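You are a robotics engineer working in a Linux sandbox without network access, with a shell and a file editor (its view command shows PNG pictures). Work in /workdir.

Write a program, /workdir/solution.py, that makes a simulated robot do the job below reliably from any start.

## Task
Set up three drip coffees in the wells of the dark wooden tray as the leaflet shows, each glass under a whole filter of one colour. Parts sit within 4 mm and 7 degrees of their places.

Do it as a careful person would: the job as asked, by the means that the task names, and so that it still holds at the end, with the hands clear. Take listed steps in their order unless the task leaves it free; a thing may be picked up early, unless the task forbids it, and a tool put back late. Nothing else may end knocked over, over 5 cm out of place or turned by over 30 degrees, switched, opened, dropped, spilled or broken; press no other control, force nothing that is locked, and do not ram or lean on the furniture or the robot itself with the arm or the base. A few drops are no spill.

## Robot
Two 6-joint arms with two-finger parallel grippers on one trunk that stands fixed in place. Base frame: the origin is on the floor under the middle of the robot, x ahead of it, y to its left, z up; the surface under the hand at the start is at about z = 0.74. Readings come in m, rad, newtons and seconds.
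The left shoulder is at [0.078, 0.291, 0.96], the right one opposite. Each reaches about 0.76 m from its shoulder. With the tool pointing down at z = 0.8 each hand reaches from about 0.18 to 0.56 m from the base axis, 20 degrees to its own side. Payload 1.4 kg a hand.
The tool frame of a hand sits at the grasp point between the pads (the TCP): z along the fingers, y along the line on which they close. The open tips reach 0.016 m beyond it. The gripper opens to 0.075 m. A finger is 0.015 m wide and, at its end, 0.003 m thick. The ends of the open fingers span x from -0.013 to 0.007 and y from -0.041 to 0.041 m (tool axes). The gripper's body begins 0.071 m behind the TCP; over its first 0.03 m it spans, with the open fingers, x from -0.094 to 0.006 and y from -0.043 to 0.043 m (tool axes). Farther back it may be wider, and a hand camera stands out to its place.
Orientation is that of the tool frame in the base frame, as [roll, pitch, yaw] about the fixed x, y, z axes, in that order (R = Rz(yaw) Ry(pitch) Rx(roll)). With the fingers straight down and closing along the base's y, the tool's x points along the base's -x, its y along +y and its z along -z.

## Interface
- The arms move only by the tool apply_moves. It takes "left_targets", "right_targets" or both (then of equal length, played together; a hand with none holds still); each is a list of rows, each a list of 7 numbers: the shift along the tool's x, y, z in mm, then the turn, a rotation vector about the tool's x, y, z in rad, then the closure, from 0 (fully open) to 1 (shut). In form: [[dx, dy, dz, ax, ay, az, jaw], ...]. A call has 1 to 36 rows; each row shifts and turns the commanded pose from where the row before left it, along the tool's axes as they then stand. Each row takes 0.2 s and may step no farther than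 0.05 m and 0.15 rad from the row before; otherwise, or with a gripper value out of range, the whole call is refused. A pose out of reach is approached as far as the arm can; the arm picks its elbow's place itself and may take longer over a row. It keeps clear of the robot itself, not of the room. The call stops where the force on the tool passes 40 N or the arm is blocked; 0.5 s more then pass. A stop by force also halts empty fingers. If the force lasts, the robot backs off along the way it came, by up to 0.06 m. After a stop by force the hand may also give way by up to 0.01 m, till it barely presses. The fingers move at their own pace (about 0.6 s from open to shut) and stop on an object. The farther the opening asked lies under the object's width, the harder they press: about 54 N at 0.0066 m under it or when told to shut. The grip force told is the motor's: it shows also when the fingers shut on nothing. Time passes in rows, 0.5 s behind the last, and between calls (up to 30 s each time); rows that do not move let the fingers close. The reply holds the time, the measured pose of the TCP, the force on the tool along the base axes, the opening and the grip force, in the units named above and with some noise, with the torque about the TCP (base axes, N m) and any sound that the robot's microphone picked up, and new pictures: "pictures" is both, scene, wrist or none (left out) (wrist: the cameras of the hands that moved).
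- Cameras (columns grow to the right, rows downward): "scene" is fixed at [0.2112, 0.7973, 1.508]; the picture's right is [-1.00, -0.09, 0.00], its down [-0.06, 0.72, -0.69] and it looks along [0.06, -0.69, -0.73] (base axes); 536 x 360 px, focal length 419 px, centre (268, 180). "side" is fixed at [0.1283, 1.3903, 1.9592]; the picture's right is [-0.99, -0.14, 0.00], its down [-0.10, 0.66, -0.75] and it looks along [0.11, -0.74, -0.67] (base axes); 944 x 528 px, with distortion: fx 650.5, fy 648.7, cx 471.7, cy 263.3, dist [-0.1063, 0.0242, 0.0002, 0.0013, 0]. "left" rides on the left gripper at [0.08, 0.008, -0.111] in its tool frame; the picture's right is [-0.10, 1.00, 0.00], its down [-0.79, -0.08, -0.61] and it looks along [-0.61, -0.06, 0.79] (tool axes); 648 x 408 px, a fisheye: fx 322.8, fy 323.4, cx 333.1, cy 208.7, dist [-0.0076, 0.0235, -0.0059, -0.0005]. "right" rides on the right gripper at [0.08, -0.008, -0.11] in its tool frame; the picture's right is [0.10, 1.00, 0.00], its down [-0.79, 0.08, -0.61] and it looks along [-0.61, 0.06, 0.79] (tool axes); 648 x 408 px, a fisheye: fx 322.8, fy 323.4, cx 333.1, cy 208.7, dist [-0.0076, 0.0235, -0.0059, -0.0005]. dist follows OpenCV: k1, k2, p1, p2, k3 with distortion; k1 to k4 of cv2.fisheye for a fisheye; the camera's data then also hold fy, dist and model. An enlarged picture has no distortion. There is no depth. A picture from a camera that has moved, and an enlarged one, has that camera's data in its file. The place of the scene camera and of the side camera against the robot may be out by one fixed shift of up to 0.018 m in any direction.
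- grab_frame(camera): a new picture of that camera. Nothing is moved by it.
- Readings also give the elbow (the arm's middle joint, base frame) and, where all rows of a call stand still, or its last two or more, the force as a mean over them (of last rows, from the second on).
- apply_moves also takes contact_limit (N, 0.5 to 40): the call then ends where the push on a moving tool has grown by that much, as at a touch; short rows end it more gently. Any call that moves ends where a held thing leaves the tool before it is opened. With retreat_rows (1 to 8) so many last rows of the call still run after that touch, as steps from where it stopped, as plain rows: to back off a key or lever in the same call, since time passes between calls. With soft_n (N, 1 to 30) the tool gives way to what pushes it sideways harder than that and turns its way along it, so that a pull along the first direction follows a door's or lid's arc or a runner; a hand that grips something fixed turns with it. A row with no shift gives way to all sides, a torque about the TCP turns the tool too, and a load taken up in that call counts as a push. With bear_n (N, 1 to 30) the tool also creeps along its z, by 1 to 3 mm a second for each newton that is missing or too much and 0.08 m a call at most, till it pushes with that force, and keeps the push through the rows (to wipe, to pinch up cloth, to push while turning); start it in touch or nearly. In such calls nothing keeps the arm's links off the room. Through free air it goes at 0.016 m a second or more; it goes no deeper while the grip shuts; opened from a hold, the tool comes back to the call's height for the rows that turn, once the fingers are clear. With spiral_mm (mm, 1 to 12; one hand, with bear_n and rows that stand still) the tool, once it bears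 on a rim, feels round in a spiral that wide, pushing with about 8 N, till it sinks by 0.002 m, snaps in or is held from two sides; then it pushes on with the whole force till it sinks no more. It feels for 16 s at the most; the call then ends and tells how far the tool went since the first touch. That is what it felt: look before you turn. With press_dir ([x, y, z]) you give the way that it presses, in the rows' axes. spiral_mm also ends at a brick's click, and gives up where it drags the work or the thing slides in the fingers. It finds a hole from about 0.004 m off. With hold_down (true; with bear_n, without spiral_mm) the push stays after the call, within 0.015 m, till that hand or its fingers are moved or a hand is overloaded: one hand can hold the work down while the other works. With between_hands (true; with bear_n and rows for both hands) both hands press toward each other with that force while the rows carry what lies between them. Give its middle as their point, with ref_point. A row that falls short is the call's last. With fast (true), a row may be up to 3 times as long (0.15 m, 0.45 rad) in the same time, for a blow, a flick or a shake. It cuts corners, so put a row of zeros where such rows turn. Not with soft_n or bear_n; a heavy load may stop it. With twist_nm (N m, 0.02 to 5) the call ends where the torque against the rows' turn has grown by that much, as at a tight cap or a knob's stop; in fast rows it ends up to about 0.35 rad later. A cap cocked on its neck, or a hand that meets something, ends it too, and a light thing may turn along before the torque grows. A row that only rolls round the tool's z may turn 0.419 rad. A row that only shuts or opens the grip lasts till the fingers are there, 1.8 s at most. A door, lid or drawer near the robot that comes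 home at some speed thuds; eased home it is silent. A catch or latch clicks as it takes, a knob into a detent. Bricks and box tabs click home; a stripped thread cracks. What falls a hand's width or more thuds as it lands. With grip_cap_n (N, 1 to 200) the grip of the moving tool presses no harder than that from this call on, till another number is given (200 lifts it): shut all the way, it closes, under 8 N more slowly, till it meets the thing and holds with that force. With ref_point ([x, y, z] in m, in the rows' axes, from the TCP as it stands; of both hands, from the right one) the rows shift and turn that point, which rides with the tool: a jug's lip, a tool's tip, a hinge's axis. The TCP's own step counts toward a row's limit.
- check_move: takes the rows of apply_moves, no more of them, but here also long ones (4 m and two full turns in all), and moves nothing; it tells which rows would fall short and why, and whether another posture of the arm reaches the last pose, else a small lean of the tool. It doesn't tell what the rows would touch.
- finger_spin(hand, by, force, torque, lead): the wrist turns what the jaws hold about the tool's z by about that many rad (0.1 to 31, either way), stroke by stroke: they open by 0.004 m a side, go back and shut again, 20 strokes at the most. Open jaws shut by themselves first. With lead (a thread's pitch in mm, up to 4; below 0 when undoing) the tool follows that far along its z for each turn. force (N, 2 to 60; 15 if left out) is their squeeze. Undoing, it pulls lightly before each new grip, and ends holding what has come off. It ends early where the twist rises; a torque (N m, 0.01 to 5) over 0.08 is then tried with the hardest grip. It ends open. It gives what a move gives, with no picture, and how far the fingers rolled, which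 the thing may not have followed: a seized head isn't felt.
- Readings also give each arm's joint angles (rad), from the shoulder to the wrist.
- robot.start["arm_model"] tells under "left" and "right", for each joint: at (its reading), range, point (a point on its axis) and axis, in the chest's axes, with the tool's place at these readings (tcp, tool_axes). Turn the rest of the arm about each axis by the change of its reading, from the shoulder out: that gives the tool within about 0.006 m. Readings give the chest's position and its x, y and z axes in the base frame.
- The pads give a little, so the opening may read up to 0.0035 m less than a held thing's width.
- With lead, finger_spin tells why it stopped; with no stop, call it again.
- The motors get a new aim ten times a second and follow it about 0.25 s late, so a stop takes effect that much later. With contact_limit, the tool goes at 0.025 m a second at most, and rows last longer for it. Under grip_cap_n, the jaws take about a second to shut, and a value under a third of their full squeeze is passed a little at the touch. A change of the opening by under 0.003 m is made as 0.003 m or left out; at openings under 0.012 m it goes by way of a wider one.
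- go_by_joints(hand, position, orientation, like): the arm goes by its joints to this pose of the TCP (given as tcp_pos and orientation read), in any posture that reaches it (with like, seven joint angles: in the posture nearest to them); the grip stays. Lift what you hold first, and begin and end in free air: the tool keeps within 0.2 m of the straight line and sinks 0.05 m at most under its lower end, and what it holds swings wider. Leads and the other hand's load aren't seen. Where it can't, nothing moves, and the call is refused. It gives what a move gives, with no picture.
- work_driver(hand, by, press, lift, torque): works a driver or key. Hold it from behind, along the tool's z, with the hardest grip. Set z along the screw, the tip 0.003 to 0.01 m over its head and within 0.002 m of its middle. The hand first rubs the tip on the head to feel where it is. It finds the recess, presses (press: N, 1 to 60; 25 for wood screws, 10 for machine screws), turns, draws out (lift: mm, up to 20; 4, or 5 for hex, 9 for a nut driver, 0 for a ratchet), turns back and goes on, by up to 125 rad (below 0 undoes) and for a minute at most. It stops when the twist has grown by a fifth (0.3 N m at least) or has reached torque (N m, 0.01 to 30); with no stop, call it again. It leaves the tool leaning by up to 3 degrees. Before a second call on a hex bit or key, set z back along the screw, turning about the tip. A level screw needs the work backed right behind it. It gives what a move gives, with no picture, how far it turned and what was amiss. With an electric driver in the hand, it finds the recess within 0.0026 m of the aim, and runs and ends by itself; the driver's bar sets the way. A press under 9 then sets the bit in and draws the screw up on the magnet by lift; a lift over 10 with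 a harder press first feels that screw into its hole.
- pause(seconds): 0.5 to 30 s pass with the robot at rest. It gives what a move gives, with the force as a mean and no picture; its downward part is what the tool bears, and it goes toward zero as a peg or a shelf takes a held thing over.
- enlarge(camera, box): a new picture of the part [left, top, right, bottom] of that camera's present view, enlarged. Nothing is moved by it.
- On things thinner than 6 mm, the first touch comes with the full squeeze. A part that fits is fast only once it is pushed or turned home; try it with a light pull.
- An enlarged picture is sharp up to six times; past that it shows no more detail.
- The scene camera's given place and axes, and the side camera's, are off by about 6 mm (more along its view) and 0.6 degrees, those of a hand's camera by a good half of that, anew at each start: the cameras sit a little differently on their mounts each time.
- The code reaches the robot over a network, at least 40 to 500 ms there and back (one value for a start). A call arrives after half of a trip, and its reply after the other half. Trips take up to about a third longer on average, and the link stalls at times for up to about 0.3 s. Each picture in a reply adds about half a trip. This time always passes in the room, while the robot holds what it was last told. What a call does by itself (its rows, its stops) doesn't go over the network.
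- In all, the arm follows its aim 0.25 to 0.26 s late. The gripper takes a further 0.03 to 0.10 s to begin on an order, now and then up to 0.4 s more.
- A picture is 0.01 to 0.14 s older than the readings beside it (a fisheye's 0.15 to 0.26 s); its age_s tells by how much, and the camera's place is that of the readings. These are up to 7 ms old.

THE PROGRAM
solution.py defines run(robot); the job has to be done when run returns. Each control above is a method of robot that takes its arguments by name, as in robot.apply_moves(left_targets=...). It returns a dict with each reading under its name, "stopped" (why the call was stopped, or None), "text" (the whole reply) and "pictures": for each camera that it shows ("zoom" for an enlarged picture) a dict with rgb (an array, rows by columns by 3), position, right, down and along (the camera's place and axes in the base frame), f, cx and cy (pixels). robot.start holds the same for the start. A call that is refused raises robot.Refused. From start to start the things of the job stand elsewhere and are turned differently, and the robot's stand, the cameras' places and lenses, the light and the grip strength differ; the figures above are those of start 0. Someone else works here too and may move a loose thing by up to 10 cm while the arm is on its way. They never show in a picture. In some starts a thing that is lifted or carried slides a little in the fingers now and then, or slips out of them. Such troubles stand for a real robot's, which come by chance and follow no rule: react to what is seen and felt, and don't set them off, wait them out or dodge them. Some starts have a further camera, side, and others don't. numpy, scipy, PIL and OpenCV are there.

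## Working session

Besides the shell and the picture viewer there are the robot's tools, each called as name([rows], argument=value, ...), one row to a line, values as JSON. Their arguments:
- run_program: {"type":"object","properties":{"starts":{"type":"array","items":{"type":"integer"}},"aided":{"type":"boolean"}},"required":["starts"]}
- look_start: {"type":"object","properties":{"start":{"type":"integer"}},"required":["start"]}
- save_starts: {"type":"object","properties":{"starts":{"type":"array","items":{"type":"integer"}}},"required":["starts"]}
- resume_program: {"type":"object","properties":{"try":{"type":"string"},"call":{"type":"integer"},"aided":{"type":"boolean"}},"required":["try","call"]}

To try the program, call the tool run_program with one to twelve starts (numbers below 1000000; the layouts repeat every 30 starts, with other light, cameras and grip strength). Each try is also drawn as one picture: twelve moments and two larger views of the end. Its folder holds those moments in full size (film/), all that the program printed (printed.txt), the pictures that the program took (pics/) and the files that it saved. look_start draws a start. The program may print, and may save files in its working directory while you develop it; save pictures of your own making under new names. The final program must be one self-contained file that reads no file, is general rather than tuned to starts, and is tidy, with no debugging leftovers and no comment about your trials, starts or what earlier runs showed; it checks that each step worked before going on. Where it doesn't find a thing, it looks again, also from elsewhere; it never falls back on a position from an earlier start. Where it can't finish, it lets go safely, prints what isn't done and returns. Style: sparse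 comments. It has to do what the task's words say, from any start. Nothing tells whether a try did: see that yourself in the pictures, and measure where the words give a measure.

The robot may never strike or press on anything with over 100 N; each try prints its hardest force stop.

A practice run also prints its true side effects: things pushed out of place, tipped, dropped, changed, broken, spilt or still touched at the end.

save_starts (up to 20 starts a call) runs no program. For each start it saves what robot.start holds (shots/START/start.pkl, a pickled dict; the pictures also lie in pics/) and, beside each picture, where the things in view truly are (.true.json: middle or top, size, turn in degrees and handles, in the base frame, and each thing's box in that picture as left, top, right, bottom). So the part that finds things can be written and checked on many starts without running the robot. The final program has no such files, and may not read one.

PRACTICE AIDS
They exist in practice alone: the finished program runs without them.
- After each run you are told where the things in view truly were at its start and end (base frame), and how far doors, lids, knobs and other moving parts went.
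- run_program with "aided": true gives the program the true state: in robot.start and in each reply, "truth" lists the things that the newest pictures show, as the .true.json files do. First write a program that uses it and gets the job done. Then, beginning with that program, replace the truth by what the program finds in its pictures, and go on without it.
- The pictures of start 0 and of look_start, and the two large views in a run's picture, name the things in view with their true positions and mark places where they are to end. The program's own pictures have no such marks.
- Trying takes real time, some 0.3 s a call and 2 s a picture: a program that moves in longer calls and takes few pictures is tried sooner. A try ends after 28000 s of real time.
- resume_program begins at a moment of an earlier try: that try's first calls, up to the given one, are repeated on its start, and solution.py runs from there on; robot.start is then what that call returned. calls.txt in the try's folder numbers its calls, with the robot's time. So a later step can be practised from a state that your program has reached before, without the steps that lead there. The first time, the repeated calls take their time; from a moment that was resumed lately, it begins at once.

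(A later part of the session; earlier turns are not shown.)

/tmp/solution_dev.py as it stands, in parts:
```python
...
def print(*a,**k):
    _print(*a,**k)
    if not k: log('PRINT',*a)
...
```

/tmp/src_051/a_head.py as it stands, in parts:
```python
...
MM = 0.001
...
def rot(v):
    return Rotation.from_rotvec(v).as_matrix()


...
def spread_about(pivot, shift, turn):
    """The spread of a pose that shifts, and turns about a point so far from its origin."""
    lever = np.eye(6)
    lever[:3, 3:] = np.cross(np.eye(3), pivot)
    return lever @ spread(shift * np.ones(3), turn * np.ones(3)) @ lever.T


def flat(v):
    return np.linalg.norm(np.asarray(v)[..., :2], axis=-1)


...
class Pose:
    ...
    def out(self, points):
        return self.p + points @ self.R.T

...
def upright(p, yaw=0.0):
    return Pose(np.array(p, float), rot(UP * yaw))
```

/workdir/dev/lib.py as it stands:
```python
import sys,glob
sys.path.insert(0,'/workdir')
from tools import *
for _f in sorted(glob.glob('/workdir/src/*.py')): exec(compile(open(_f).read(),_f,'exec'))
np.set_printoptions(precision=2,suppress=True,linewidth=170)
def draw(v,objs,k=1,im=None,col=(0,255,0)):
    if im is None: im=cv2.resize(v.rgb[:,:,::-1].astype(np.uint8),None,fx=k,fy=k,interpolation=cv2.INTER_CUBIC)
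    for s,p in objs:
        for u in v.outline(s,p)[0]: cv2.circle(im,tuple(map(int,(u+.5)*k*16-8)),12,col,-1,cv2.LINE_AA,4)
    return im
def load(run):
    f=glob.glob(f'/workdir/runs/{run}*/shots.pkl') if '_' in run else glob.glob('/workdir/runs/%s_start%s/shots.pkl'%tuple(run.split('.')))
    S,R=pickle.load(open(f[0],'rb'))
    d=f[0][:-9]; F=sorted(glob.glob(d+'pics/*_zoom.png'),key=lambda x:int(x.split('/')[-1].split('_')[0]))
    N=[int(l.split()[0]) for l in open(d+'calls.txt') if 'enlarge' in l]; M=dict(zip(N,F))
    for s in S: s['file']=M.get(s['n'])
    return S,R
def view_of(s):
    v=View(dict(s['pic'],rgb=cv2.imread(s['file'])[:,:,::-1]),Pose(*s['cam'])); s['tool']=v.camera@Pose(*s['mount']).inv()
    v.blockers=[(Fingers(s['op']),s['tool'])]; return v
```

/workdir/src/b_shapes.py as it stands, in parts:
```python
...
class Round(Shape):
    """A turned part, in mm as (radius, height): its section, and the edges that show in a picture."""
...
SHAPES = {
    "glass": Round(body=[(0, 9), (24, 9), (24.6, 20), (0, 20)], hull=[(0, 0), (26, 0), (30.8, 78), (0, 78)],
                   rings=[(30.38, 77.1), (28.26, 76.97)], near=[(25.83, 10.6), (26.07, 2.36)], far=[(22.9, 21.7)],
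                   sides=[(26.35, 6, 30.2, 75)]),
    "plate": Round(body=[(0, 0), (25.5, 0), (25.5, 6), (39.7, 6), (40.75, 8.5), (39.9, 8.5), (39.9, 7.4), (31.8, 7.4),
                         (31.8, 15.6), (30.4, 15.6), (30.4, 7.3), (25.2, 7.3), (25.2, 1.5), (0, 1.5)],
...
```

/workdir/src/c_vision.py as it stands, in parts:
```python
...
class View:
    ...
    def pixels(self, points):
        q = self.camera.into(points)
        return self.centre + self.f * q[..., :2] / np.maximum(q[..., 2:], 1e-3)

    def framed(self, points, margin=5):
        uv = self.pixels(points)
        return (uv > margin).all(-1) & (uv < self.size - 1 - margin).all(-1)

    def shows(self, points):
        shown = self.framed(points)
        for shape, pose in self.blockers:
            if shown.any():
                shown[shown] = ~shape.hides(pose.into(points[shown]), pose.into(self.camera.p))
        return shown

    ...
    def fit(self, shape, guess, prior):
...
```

run_program(starts=[1301,1302,1307,1310], aided=true)

```text
start 1301: the program ran to its end; ended at 1066 s after 705 calls; force stops 0; side effects: none; picture: runs/052_start1301/film.png
truly, at the start (base frame, m): coffee tray middle [0.43, -0.05, 0.749], turned -90.0 degrees; coffee glass middle [0.577, 0.063, 0.779], turned -102.0 degrees; red filter plate middle [0.417, 0.385, 0.772], turned -79.0 degrees; red filter chamber middle [0.526, -0.318, 0.768], turned -6.0 degrees; red filter press middle [0.234, -0.25, 0.756], turned 52.0 degrees; red filter lid middle [0.321, -0.509, 0.754], turned -32.0 degrees; coffee glass middle [0.403, 0.201, 0.779], turned 57.0 degrees; gold filter plate middle [0.534, 0.407, 0.772], turned -79.0 degrees; gold filter chamber middle [0.623, -0.448, 0.768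], turned -6.0 degrees; gold filter press middle [0.558, -0.182, 0.756], turned -96.0 degrees; gold filter lid middle [0.3, -0.372, 0.754], turned 37.0 degrees; coffee glass middle [0.551, 0.237, 0.779], turned -36.0 degrees; blue filter plate middle [0.299, 0.363, 0.772], turned -79.0 degrees; blue filter chamber middle [0.632, -0.258, 0.768], turned 101.0 degrees; blue filter press middle [0.277, -0.147, 0.756], turned 65.0 degrees; blue filter lid middle [0.452, -0.485, 0.754], turned -82.0 degrees
truly, at the end (base frame, m): coffee tray middle [0.43, -0.05, 0.749], turned -90.0 degrees; coffee glass middle [0.429, -0.164, 0.79], turned -129.0 degrees; red filter plate middle [0.43, 0.064, 0.831], turned -125.0 degrees; red filter chamber middle [0.465, -0.327, 0.769], turned -117.0 degrees; red filter press middle [0.234, -0.25, 0.756], turned 52.0 degrees; red filter lid middle [0.321, -0.509, 0.754], turned -32.0 degrees; coffee glass middle [0.431, 0.064, 0.79], turned 40.0 degrees; gold filter plate middle [0.43, -0.051, 0.831], turned -133.0 degrees; gold filter chamber middle [0.43, -0.052, 0.859], turned 158.0 degrees; gold filter press middle [0.558, -0.182, 0.756], turned -96.0 degrees; gold filter lid middle [0.3, -0.372, 0.754], turned 37.0 degrees; coffee glass middle [0.431, -0.051, 0.79], turned -80.0 degrees; blue filter plate middle [0.304, 0.318, 0.756], turned -104.0 degrees; blue filter chamber middle [0.632, -0.258, 0.768], turned 101.0 degrees; blue filter press middle [0.277, -0.147, 0.756], turned 65.0 degrees; blue filter lid middle [0.452, -0.485, 0.754], turned -82.0 degrees
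Trouble: the left arm stopped: stopped in row 5 (left hand): the held thing left the tool; the commanded pose is now the measured one
Trouble: the blue plate has left the fingers
Trouble: dropped on purpose
Trouble: dropped on purpose
Not in place: blue plate, red chamber, blue chamber, red press, gold press, blue press, red lid, gold lid, blue lid
VERDICT ['red chamber d394 t88 z0.733', 'red press d371 t0 z0.740', 'red lid d584 t0 z0.740', 'gold press d184 t0 z0.740'] worst 584.3
calls 704 sim 1065.4 real 610

start 1302: the program ran to its end; ended at 1484 s after 822 calls; force stops 0; side effects: none; picture: runs/052_start1302/film.png
truly, at the start (base frame, m): coffee tray middle [0.422, 0.066, 0.749], turned 93.0 degrees; coffee glass middle [0.297, 0.212, 0.779], turned 135.0 degrees; red filter plate middle [0.529, 0.527, 0.772], turned -103.0 degrees; red filter chamber middle [0.303, -0.093, 0.768], turned -165.0 degrees; red filter press middle [0.293, -0.009, 0.756], turned -66.0 degrees; red filter lid middle [0.311, -0.219, 0.754], turned 89.0 degrees; coffee glass middle [0.311, 0.324, 0.779], turned 85.0 degrees; gold filter plate middle [0.646, 0.499, 0.772], turned -103.0 degrees; gold filter chamber middle [0.582, 0.014, 0.768], turned 150.0 degrees; gold filter press middle [0.576, -0.084, 0.756], turned 43.0 degrees; gold filter lid middle [0.398, -0.211, 0.754], turned 73.0 degrees; coffee glass middle [0.569, 0.126, 0.779], turned -71.0 degrees; blue filter plate middle [0.412, 0.554, 0.772], turned -103.0 degrees; blue filter chamber middle [0.408, -0.355, 0.768], turned 108.0 degrees; blue filter press middle [0.486, 0.305, 0.756], turned -59.0 degrees; blue filter lid middle [0.605, -0.284, 0.754], turned -97.0 degrees
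truly, at the end (base frame, m): coffee tray middle [0.422, 0.066, 0.749], turned 93.0 degrees; coffee glass middle [0.415, 0.181, 0.79], turned 136.0 degrees; red filter plate middle [0.416, 0.182, 0.831], turned -148.0 degrees; red filter chamber middle [0.416, 0.183, 0.859], turned -107.0 degrees; red filter press middle [0.293, -0.009, 0.756], turned -66.0 degrees; red filter lid middle [0.311, -0.219, 0.754], turned 89.0 degrees; coffee glass middle [0.422, 0.065, 0.79], turned 46.0 degrees; gold filter plate middle [0.423, 0.066, 0.831], turned -155.0 degrees; gold filter chamber middle [0.423, 0.067, 0.859], turned 129.0 degrees; gold filter press middle [0.576, -0.084, 0.756], turned 43.0 degrees; gold filter lid middle [0.398, -0.211, 0.754], turned 73.0 degrees; coffee glass middle [0.429, -0.049, 0.79], turned -108.0 degrees; blue filter plate middle [0.429, -0.049, 0.831], turned 177.0 degrees; blue filter chamber middle [0.428, -0.049, 0.859], turned -173.0 degrees; blue filter press middle [0.486, 0.305, 0.756], turned -59.0 degrees; blue filter lid middle [0.605, -0.284, 0.754], turned -97.0 degrees
Trouble: dropped on purpose
Trouble: dropped on purpose
Trouble: dropped on purpose
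Not in place: red press, gold press, blue press, red lid, gold lid, blue lid
VERDICT ['red press d226 t0 z0.740', 'red lid d413 t0 z0.740', 'gold press d215 t0 z0.740', 'gold lid d278 t0 z0.740'] worst 413.4
calls 821 sim 1482.5 real 742

start 1307: the program ran to its end; ended at 1528 s after 1012 calls; force stops 0; side effects: none; picture: runs/052_start1307/film.png
truly, at the start (base frame, m): coffee tray middle [0.421, 0.189, 0.749], turned -82.0 degrees; coffee glass middle [0.317, 0.551, 0.779], turned -13.0 degrees; red filter plate middle [0.432, 0.443, 0.772], turned -87.0 degrees; red filter chamber middle [0.482, -0.121, 0.768], turned 113.0 degrees; red filter press middle [0.289, 0.031, 0.756], turned 48.0 degrees; red filter lid middle [0.352, -0.347, 0.754], turned 129.0 degrees; coffee glass middle [0.568, 0.246, 0.779], turned 174.0 degrees; gold filter plate middle [0.551, 0.448, 0.772], turned -87.0 degrees; gold filter chamber middle [0.318, -0.204, 0.768], turned -90.0 degrees; gold filter press middle [0.253, -0.122, 0.756], turned 140.0 degrees; gold filter lid middle [0.5, -0.253, 0.754], turned 88.0 degrees; coffee glass middle [0.57, 0.118, 0.779], turned 158.0 degrees; blue filter plate middle [0.312, 0.437, 0.772], turned -87.0 degrees; blue filter chamber middle [0.514, -0.36, 0.768], turned 176.0 degrees; blue filter press middle [0.258, 0.141, 0.756], turned -74.0 degrees; blue filter lid middle [0.573, -0.032, 0.754], turned 79.0 degrees
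truly, at the end (base frame, m): coffee tray middle [0.421, 0.189, 0.749], turned -82.0 degrees; coffee glass middle [0.404, 0.303, 0.79], turned -57.0 degrees; red filter plate middle [0.405, 0.303, 0.831], turned -108.0 degrees; red filter chamber middle [0.405, 0.303, 0.859], turned 170.0 degrees; red filter press middle [0.289, 0.031, 0.756], turned 48.0 degrees; red filter lid middle [0.352, -0.347, 0.754], turned 129.0 degrees; coffee glass middle [0.422, 0.189, 0.79], turned 162.0 degrees; gold filter plate middle [0.421, 0.188, 0.831], turned -121.0 degrees; gold filter chamber middle [0.422, 0.188, 0.859], turned 99.0 degrees; gold filter press middle [0.253, -0.122, 0.756], turned 140.0 degrees; gold filter lid middle [0.5, -0.253, 0.754], turned 88.0 degrees; coffee glass middle [0.437, 0.074, 0.79], turned 135.0 degrees; blue filter plate middle [0.436, 0.074, 0.831], turned -147.0 degrees; blue filter chamber middle [0.456, -0.06, 0.768], turned -52.0 degrees; blue filter press middle [0.258, 0.141, 0.756], turned -74.0 degrees; blue filter lid middle [0.573, -0.032, 0.754], turned 79.0 degrees
Trouble: dropped on purpose
Trouble: dropped on purpose
Trouble: dropped on purpose
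Not in place: blue chamber, red press, gold press, blue press, red lid, gold lid, blue lid
VERDICT ['red press d296 t0 z0.740', 'red lid d652 t0 z0.740', 'gold press d353 t0 z0.740', 'gold lid d449 t0 z0.740'] worst 652.0
calls 1011 sim 1528.0 real 979

start 1310: the program ran to its end; ended at 1388 s after 896 calls; force stops 0; side effects: none; picture: runs/052_start1310/film.png
truly, at the start (base frame, m): coffee tray middle [0.489, 0.041, 0.749], turned -91.0 degrees; coffee glass middle [0.289, 0.287, 0.779], turned -33.0 degrees; red filter plate middle [0.532, 0.433, 0.772], turned -81.0 degrees; red filter chamber middle [0.505, -0.347, 0.768], turned 177.0 degrees; red filter press middle [0.375, 0.085, 0.756], turned 122.0 degrees; red filter lid middle [0.469, -0.215, 0.754], turned -17.0 degrees; coffee glass middle [0.354, 0.561, 0.779], turned -93.0 degrees; gold filter plate middle [0.651, 0.452, 0.772], turned -81.0 degrees; gold filter chamber middle [0.608, -0.122, 0.768], turned -32.0 degrees; gold filter press middle [0.338, -0.058, 0.756], turned 93.0 degrees; gold filter lid middle [0.395, -0.41, 0.754], turned 38.0 degrees; coffee glass middle [0.554, 0.292, 0.779], turned 98.0 degrees; blue filter plate middle [0.414, 0.415, 0.772], turned -81.0 degrees; blue filter chamber middle [0.721, -0.289, 0.768], turned 13.0 degrees; blue filter press middle [0.46, 0.287, 0.756], turned 51.0 degrees; blue filter lid middle [0.578, -0.242, 0.754], turned 102.0 degrees
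truly, at the end (base frame, m): coffee tray middle [0.489, 0.041, 0.749], turned -91.0 degrees; coffee glass middle [0.486, -0.076, 0.79], turned -15.0 degrees; red filter plate middle [0.493, 0.156, 0.831], turned -118.0 degrees; red filter chamber middle [0.493, 0.156, 0.859], turned 138.0 degrees; red filter press middle [0.375, 0.085, 0.756], turned 122.0 degrees; red filter lid middle [0.469, -0.215, 0.754], turned -17.0 degrees; coffee glass middle [0.489, 0.04, 0.79], turned -166.0 degrees; gold filter plate middle [0.49, 0.04, 0.831], turned -127.0 degrees; gold filter chamber middle [0.491, 0.042, 0.859], turned 11.0 degrees; gold filter press middle [0.338, -0.058, 0.756], turned 93.0 degrees; gold filter lid middle [0.395, -0.41, 0.754], turned 38.0 degrees; coffee glass middle [0.492, 0.156, 0.79], turned 79.0 degrees; blue filter plate middle [0.487, -0.077, 0.831], turned -141.0 degrees; blue filter chamber middle [0.486, -0.078, 0.859], turned -17.0 degrees; blue filter press middle [0.46, 0.287, 0.756], turned 51.0 degrees; blue filter lid middle [0.578, -0.242, 0.754], turned 102.0 degrees
Trouble: dropped on purpose
Trouble: dropped on purpose
Trouble: dropped on purpose
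Not in place: red press, gold press, blue press, red lid, gold lid, blue lid
VERDICT ['red chamber d2 t180 z0.831', 'red press d136 t0 z0.740', 'red lid d372 t0 z0.740', 'gold press d181 t0 z0.740'] worst 460.7
calls 895 sim 1387.8 real 751
```

```bash
cd /workdir/runs && for s in 1301 1307 1310; do echo == $s; grep -E "PICK|HUNT|hunted|STOPPED|TOPPLED|DROP|KEPT|INSPECT|placed|picked|PRINT" 052_start$s/log.txt | awk '/PICK.*(chamber)|STOPPED/{f=1} f' | grep -v "on purpose" | sed -E 's/np\.|array|truth //g; s/true rel.*//' | cut -c1-130 | head -44; done
```

```text
== 1301
 304   384 STOPPED stopped in row 5 (left hand): the held thing left the tool; the commanded pose is now the measured one
 304   384 PRINT Trouble: the left arm stopped: stopped in row 5 (left hand): the held thing left the tool; the commanded pose is 
 310   395 PRINT Trouble: the blue plate has left the fingers
 325   429 HUNT blue plate
 383   537  hunted 58 ('blue plate', False, ([299.9, 362.5, 764.1]))
 383   537 HUNT blue plate
 444   648  hunted 61 ('blue plate', False, ([305.9, 322.9, 740.0]))
 444   648 PICK red chamber right tilt 1.0 cost 0.5 slot 0 spot None
 469   680  picked True open 57.8
 469   680 DROP red chamber [ 450.0 -325.0  740.0] -0.6 -1
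 499   730 HUNT red chamber
 503   740  TOPPLED? red chamber [ 466.4 -326.9  764.5] az -35 lean 87 merit 0.88 true (([ 465.0, -327.0]), 88)
 509   752  hunted 10 ('red chamber', True_, ([ 442.7, -311.2,  764.9]))
 509   752 PICK gold chamber right tilt 0.9 cost 0.6 slot 1 spot None
 530   776  picked True open 57.8
 530   776 DROP gold chamber [285.0 -40.0 740.0] 1.3 -1
 559   829 HUNT gold chamber
 562   832  TOPPLED? gold chamber [287.2 -21.1 766.9] az -105 lean 92 merit 0.74 true (([287.0, -24.0]), 88)
 571   848  hunted 12 ('gold chamber', True_, ([295.1,   6.9, 768.7]))
 571   848 PICK gold chamber right tilt -0.6 cost 3.6 slot None spot [ 0.3 -0.2  0.7]
 580   875  picked False open 75.1
 580   875 HUNT gold chamber
 583   880  TOPPLED? gold chamber [286.5 -22.1 767.2] az 74 lean 88 merit 0.86 true (([287.0, -24.0]), 88)
 589   892  hunted 9 ('gold chamber', True_, ([278.7, -49.1, 767.0]))
 589   892 PICK gold chamber left tilt -0.5 cost 3.2 slot None spot [0.4 0.2 0.7]
 614   934  picked True open 56.4
 637   962  placed gold chamber (([375.0, 244.0, 740.0]), 1) 
 637   962 PICK gold chamber left tilt 0.4 cost 0.5 slot 1 spot None
 657   984  picked True open 57.8
 684  1013  placed gold chamber (([430.0, -52.0, 831.0]), 0) 
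 684  1013 HUNT red chamber
 688  1027  TOPPLED? red chamber [ 466.9 -327.2  764.2] az -35 lean 87 merit 0.89 true (([ 465.0, -327.0]), 88)
 694  1040  hunted 10 ('red chamber', True_, ([ 443.0, -311.2,  764.9]))
 694  1040 HUNT red chamber
 697  1046  TOPPLED? red chamber [ 466.9 -327.1  764.4] az -35 lean 87 merit 0.89 true (([ 465.0, -327.0]), 88)
 703  1058  hunted 9 ('red chamber', True_, ([ 443.0, -311.2,  765.0]))
 704  1065 PRINT Not in place: blue plate, red chamber, blue chamber, red press, gold press, blue press, red lid, gold lid, blue l
 704  1065 PRINT VERDICT ['red chamber d394 t88 z0.733', 'red press d371 t0 z0.740', 'red lid d584 t0 z0.740', 'gold press d184 t0
 704  1065 PRINT calls 704 sim 1065.4 real 610
== 1307
 358   407 PICK gold chamber right tilt 0.9 cost 0.3 slot 1 spot None
 386   442  picked True open 58.0
 386   442 DROP gold chamber [300.0 -55.0 740.0] 1.4 -1
 415   488 HUNT gold chamber
 419   498  TOPPLED? gold chamber [311.0 -42.6 766.6] az 79 lean 88 merit 0.81 true (([308.0, -42.0]), 88)
 425   510  hunted 10 ('gold chamber', True_, ([305.5, -70.1, 766.4]))
 425   510 PICK blue chamber right tilt -0.4 cost 0.8 slot 2 spot None
 447   538  picked True open 56.6
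 447   538 DROP blue chamber [ 420.0 -280.0  740.0] -1.0 1
 476   581 HUNT blue chamber
 480   590  TOPPLED? blue chamber [ 410.0 -256.2  756.9] az -56 lean 90 merit 0.71 true (([ 401.0, -256.0]), 88)
 486   601  hunted 10 ('blue chamber', True_, ([ 391.3, -232.0,  764.6]))
 486   601 PICK red chamber right tilt -0.5 cost 1.0 slot 0 spot None
 508   628  picked True open 57.5
 508   628 DROP red chamber [ 390.0 -130.0  740.0] 0.3 1
 537   671 HUNT red chamber
 541   681  TOPPLED? red chamber [ 375.7 -130.8  767.1] az -163 lean 88 merit 0.82 true (([ 372.0, -130.0]), 88)
 547   694  hunted 10 ('red chamber', True_, ([ 402.4, -122.8,  767.0]))
 547   694 PICK red chamber right tilt -0.5 cost 3.9 slot None spot [ 0.5 -0.1  0.7]
 577   730  picked True open 56.8
 599   752  placed red chamber (([460.0, -70.0, 740.0]), 1) 
 599   752 PICK red chamber left tilt 0.4 cost 0.1 slot 0 spot None
 624   789  picked True open 57.3
 647   812  placed red chamber (([405.0, 303.0, 831.0]), 0) 
 647   812 PICK blue chamber right tilt 1.0 cost 3.4 slot None spot [ 0.4 -0.1  0.7]
 676   852  picked True open 54.5
 693   871  placed blue chamber (([447.0, -70.0, 744.0]), 179) 
 693   871 PICK blue chamber left tilt 0.3 cost 0.1 slot 2 spot None
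 702   892  picked False open 75.0
 702   892 HUNT blue chamber
 706   906  TOPPLED? blue chamber [460.6 -58.7 765.6] az -154 lean 87 merit 0.47 true (([456.0, -60.0]), 180)
 721   945  TOPPLED? blue chamber [460.7 -57.7 766.2] az -128 lean 87 merit 0.52 true (([456.0, -60.0]), 180)
 727   957  TOPPLED? blue chamber [460.4 -60.5 767.8] az -173 lean 88 merit 0.49 true (([456.0, -60.0]), 180)
 774  1076  hunted 72 ('blue chamber', False, ([486.9, -58.4, 766.0]))
 774  1076 HUNT blue chamber
 793  1131  TOPPLED? blue chamber [460.7 -59.6 767.5] az -168 lean 88 merit 0.51 true (([456.0, -60.0]), 180)
 812  1175  hunted 38 ('blue chamber', True_, ([489.0, -53.2, 764.5]))
 812  1175 PICK gold chamber left tilt -0.6 cost 5.4 slot None spot [0.3 0.5 0.7]
 837  1209  picked True open 56.8
 863  1243  placed gold chamber (([334.0, 527.0, 740.0]), 1) 
 863  1243 PICK gold chamber left tilt 0.3 cost 0.0 slot 1 spot None
 892  1271  picked True open 56.8
 914  1296  placed gold chamber (([422.0, 188.0, 831.0]), 0) 
 914  1296 PICK blue chamber left tilt 1.0 cost 3.3 slot None spot [ 0.3 -0.1  0.7]
== 1310
 346   488 PICK gold chamber right tilt -0.6 cost 0.8 slot 1 spot None
 372   530  picked True open 55.8
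 372   530 DROP gold chamber [ 360.0 -175.0  740.0] 0.6 1
 402   587 HUNT gold chamber
 406   598  TOPPLED? gold chamber [ 344.8 -194.7  772.6] az 126 lean 89 merit 0.59 true (([ 344.0, -198.0]), 88)
 412   612  hunted 10 ('gold chamber', True_, ([ 361.5, -217.8,  771.1]))
 412   612 PICK red chamber right tilt -0.3 cost 3.6 slot 0 spot None
 432   640  picked True open 57.3
 432   640 DROP red chamber [ 450.0 -325.0  740.0] -1.4 1
 461   696 HUNT red chamber
 465   706  TOPPLED? red chamber [ 434.6 -311.7  763.8] az -77 lean 87 merit 0.67 true (([ 437.0, -314.0]), 88)
 471   720  hunted 10 ('red chamber', True_, ([ 426.3, -284.1,  767.2]))
 471   720 PICK blue chamber right tilt 0.8 cost 2.3 slot None spot [0.4 0.2 0.7]
 508   778  picked True open 56.9
 508   778 DROP blue chamber [ 555.0 -355.0  740.0] -1.8 -1
 537   836 HUNT blue chamber
 541   847  TOPPLED? blue chamber [ 552.8 -367.4  774.2] az -100 lean 88 merit 0.82 true (([ 561.0, -368.0]), 88)
 550   864  hunted 13 ('blue chamber', True_, ([ 562.6, -340.3,  765.8]))
 550   864 PICK gold chamber left tilt -0.6 cost 3.0 slot None spot [0.4 0.3 0.7]
 560   895  picked False open 74.9
 560   895 HUNT gold chamber
 565   910  TOPPLED? gold chamber [ 340.0 -196.8  767.1] az -143 lean 88 merit 0.77 true (([ 344.0, -198.0]), 88)
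 574   930  hunted 14 ('gold chamber', True_, ([ 362.6, -179.9,  766.7]))
 574   930 PICK blue chamber right tilt 1.0 cost 3.8 slot None spot [0.4 0.2 0.7]
 597   968  picked True open 56.9
 622  1003  placed blue chamber (([363.0, 184.0, 740.0]), 1) 
 622  1003 PICK blue chamber right tilt 0.5 cost 0.7 slot 2 spot None
 643  1029  picked True open 57.3
 673  1067  placed blue chamber (([486.0, -78.0, 831.0]), 0) 
 673  1067 PICK red chamber right tilt 1.0 cost 3.8 slot None spot [0.4 0.3 0.7]
 699  1105  picked True open 54.6
 719  1136  placed red chamber (([363.0, 273.0, 741.0]), 178) 
 719  1136 PICK red chamber left tilt 0.3 cost 0.0 slot 0 spot None
 744  1177  picked True open 54.6
 792  1231  placed red chamber (([493.0, 156.0, 831.0]), 180) 
 792  1231 PICK gold chamber right tilt -0.7 cost 5.4 slot None spot [ 0.5 -0.3  0.7]
 821  1275  picked True open 57.3
 841  1304  placed gold chamber (([ 500.0, -308.0,  740.0]), 1) 
 841  1304 PICK gold chamber right tilt 0.5 cost 0.7 slot 1 spot None
 863  1333  picked True open 58.1
 884  1361  placed gold chamber (([491.0,  42.0, 831.0]), 0) 
 895  1388 PRINT Not in place: red press, gold press, blue press, red lid, gold lid, blue lid
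 895  1388 PRINT VERDICT ['red chamber d2 t180 z0.831', 'red press d136 t0 z0.740', 'red lid d372 t0 z0.740', 'gold press d181 t0 
 895  1388 PRINT calls 895 sim 1387.8 real 751
```

```bash
cd /workdir/dev && cat > crop.py <<'E'
from lib import *
run,name,lo,hi=sys.argv[1],sys.argv[2],int(sys.argv[3]),int(sys.argv[4]); N=int(sys.argv[5]) if len(sys.argv)>5 else 5
S,R=load(run); ims=[]
for i,s in enumerate(S):
    T=[t for t in s['truth'] if t['name']==name.replace('_',' filter ')]
    if lo<s['n']<hi and s['file'] and T:
        v=view_of(s); p=np.array(T[0]['centre']); d=np.linalg.norm(p-v.camera.p)
        if v.framed(p,20) and d<.42 and v.shows(p[None])[0]:
            u=v.pixels(p).astype(int); r=int(.06*v.f/d); im=cv2.copyMakeBorder(cv2.imread(s['file']),r,r,r,r,0)
            c=cv2.resize(im[u[1]:u[1]+2*r,u[0]:u[0]+2*r],(220,220),interpolation=cv2.INTER_CUBIC)
            cv2.putText(c,'%d %.2f'%(i,d),(2,14),0,.5,(0,0,0)); ims.append(c); t=T[0]
print(len(ims),t)
ims=ims[:N]+[0*ims[0]]*(N-len(ims[:N])); cv2.imwrite(sys.argv[6] if len(sys.argv)>6 else '/tmp/a.png',np.hstack(ims))
E
python3 crop.py 052.1301 blue_plate 310 444 5 /tmp/a1.png; python3 crop.py 052.1307 blue_chamber 476 676 5 /tmp/a2.png;  python3 crop.py 052.1310 red_chamber 461 699 5 /tmp/a3.png; python3 -c "
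import cv2,numpy as np
cv2.imwrite('/tmp/a.png',np.vstack([cv2.imread('/tmp/a%d.png'%i) for i in (1,2,3)]))"
```

```text
6 {'name': 'blue filter plate', 'centre': [0.304, 0.318, 0.756], 'size': [0.082, 0.082, 0.016], 'yaw': -104.0, 'tilt': 20, 'foot_top_z': [0.73, 0.782]}
10 {'name': 'blue filter chamber', 'centre': [0.401, -0.256, 0.769], 'size': [0.058, 0.059, 0.056], 'yaw': -146.0, 'tilt': 88, 'foot_top_z': [0.736, 0.801]}
17 {'name': 'red filter chamber', 'centre': [0.437, -0.314, 0.768], 'size': [0.058, 0.059, 0.056], 'yaw': 16.0, 'tilt': 88, 'foot_top_z': [0.733, 0.803]}
```

View /tmp/a.png

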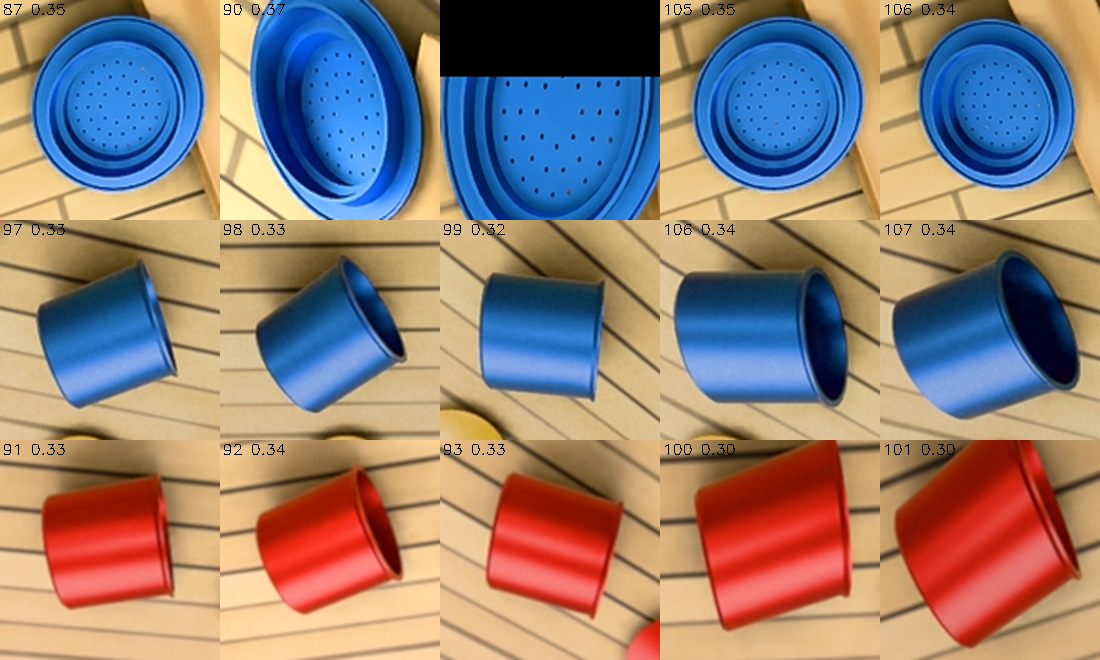

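```bash
cd /workdir/dev && cat > t_flip.py <<'E'
from lib import *
import multiprocessing as mp
cv2.setNumThreads(1)
body=(SHAPES['chamber'].body/MM).tolist()
V={'std':SHAPES['chamber'],
 'fl':Round(body=body,rings=[(26.67,56.11),(29.54,56.16),(27.79,2.13),(29.5,53.5)],sides=[(27.76,5,27.76,52)]),
 'fl2':Round(body=body,rings=[(26.67,56.11),(29.54,56.16),(27.6,1.0),(29.5,53.5)],sides=[(27.76,5,27.76,52)]),
 'fl3':Round(body=body,rings=[(26.67,56.11),(29.54,56.16),(26.5,0),(29.5,53.5)],sides=[(27.76,5,27.76,52)]),
}
def one(run):
    S,_=load(run); out=[]
    for i,s in enumerate(S):
        for t in s['truth']:
            if 'chamber' in t['name'] and 85<t['tilt']<92 and t['centre'][2]<.772 and not s['load'] and s['file']:
                v=view_of(s); c=np.array(t['centre']); col=t['name'].split()[0]
                if np.linalg.norm(c-v.camera.p)>.42 or not v.framed(c): continue
                v.blockers+=[(Stand,upright([0,0,0]))]+[(SHAPES[q[0]],Pose(q[2],q[3])) for q in s['parts'] if q[0]!='tray' and (q[0],q[1])!=('chamber',col) and flat(q[2]-c)<.2]
                row=[]
                for sh in V.values():
                    best=None
                    for az in np.radians(t['yaw']+np.array([92,-88])):
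                        R=rot(np.array([-np.sin(az),np.cos(az),0])*1.535)
                        f=v.fit(sh,Pose(c-R@sh.middle,R),spread_about(R@sh.middle,.004,np.array([.02,.02,.05])))
                        row.append((f.quality,f.share) if f else (0,0))
                if min(r[1] for r in row)>.5: out.append((run,i,col,t['yaw'],v.f>600,[r[0] for r in row]))
    return out
if __name__=='__main__':
    with mp.Pool(2) as P: R=sum(P.map(one,sys.argv[1:]),[])
    import collections; G=collections.defaultdict(list)
    for run,i,col,yaw,near,q in R: G[run,col,near].append(q)
    for k,q in G.items():
        q=np.array(q).reshape(len(q),-1,2); d=q[...,0]-q[...,1]; sg=np.sign(np.median(d)); d*=sg
        print(*k,len(q),'%+d'%sg,'q',q.max(2).mean(0),'diff',d.mean(0),'min',d.min(0))
E
python3 t_flip.py 051.1299 052.1301 052.1302 052.1307 052.1310
```

```text
051.1299 gold False 12 +1 q [0.83 0.73 0.71 0.75] diff [0.19 0.17 0.15 0.19] min [0.04 0.1  0.08 0.1 ]
051.1299 gold True 1 -1 q [0.32 0.23 0.23 0.56] diff [ 0.1   0.03  0.03 -0.33] min [ 0.1   0.03  0.03 -0.33]
052.1301 red False 9 +1 q [0.89 0.8  0.78 0.82] diff [0.23 0.2  0.18 0.22] min [0.14 0.1  0.15 0.19]
052.1301 gold False 9 +1 q [0.84 0.79 0.78 0.79] diff [0.17 0.21 0.22 0.18] min [0.06 0.14 0.09 0.08]
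052.1301 gold True 3 +1 q [0.87 0.69 0.86 0.79] diff [0.46 0.32 0.51 0.42] min [0.34 0.03 0.44 0.29]
052.1302 blue False 6 -1 q [0.75 0.71 0.74 0.77] diff [0.04 0.1  0.12 0.12] min [-0.08 -0.13 -0.04  0.03]
052.1302 blue True 4 -1 q [0.71 0.64 0.62 0.64] diff [0.12 0.17 0.16 0.16] min [0.09 0.06 0.09 0.09]
052.1302 red False 7 +1 q [0.84 0.74 0.75 0.8 ] diff [0.14 0.09 0.16 0.19] min [ 0.04 -0.02  0.09  0.15]
052.1302 gold False 4 +1 q [0.81 0.73 0.72 0.76] diff [0.12 0.13 0.14 0.18] min [0.05 0.09 0.1  0.16]
052.1302 gold True 2 +1 q [0.85 0.63 0.5  0.62] diff [0.17 0.12 0.01 0.22] min [ 0.16  0.11 -0.02  0.19]
052.1302 red True 2 +1 q [0.91 0.67 0.52 0.65] diff [0.15 0.16 0.12 0.2 ] min [0.14 0.13 0.12 0.2 ]
052.1307 gold False 29 +1 q [0.8  0.69 0.68 0.71] diff [0.2  0.15 0.15 0.18] min [0.07 0.03 0.07 0.04]
052.1307 blue False 8 -1 q [0.77 0.73 0.76 0.78] diff [0.06 0.13 0.16 0.16] min [-0.01 -0.02  0.01  0.08]
052.1307 red False 4 -1 q [0.84 0.8  0.83 0.84] diff [0.19 0.24 0.2  0.25] min [0.06 0.15 0.11 0.1 ]
052.1307 red True 2 -1 q [0.87 0.88 0.88 0.89] diff [0.47 0.49 0.47 0.46] min [0.4  0.43 0.41 0.42]
052.1307 blue True 2 -1 q [0.84 0.62 0.56 0.62] diff [0.34 0.21 0.18 0.28] min [0.23 0.13 0.17 0.27]
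052.1307 gold True 2 +1 q [0.87 0.84 0.84 0.84] diff [0.19 0.21 0.26 0.46] min [0.13 0.18 0.2  0.45]
052.1310 gold False 13 +1 q [0.77 0.71 0.74 0.74] diff [0.07 0.14 0.15 0.11] min [ 0.03 -0.07  0.06  0.03]
052.1310 red False 14 +1 q [0.79 0.72 0.76 0.79] diff [0.09 0.12 0.16 0.14] min [-0.04  0.02  0.07  0.05]
052.1310 blue False 5 +1 q [0.28 0.29 0.28 0.28] diff [0.02 0.04 0.05 0.03] min [-0.   -0.01 -0.02 -0.01]
052.1310 gold True 3 +1 q [0.83 0.72 0.73 0.76] diff [0.26 0.11 0.23 0.42] min [ 0.2  -0.05  0.17  0.25]
052.1310 blue True 2 -1 q [0.11 0.11 0.1  0.13] diff [ 0.02  0.01  0.   -0.01] min [ 0.02  0.    0.   -0.04]
052.1310 red True 2 +1 q [0.86 0.63 0.56 0.64] diff [0.25 0.14 0.14 0.12] min [0.2  0.11 0.07 0.1 ]
```

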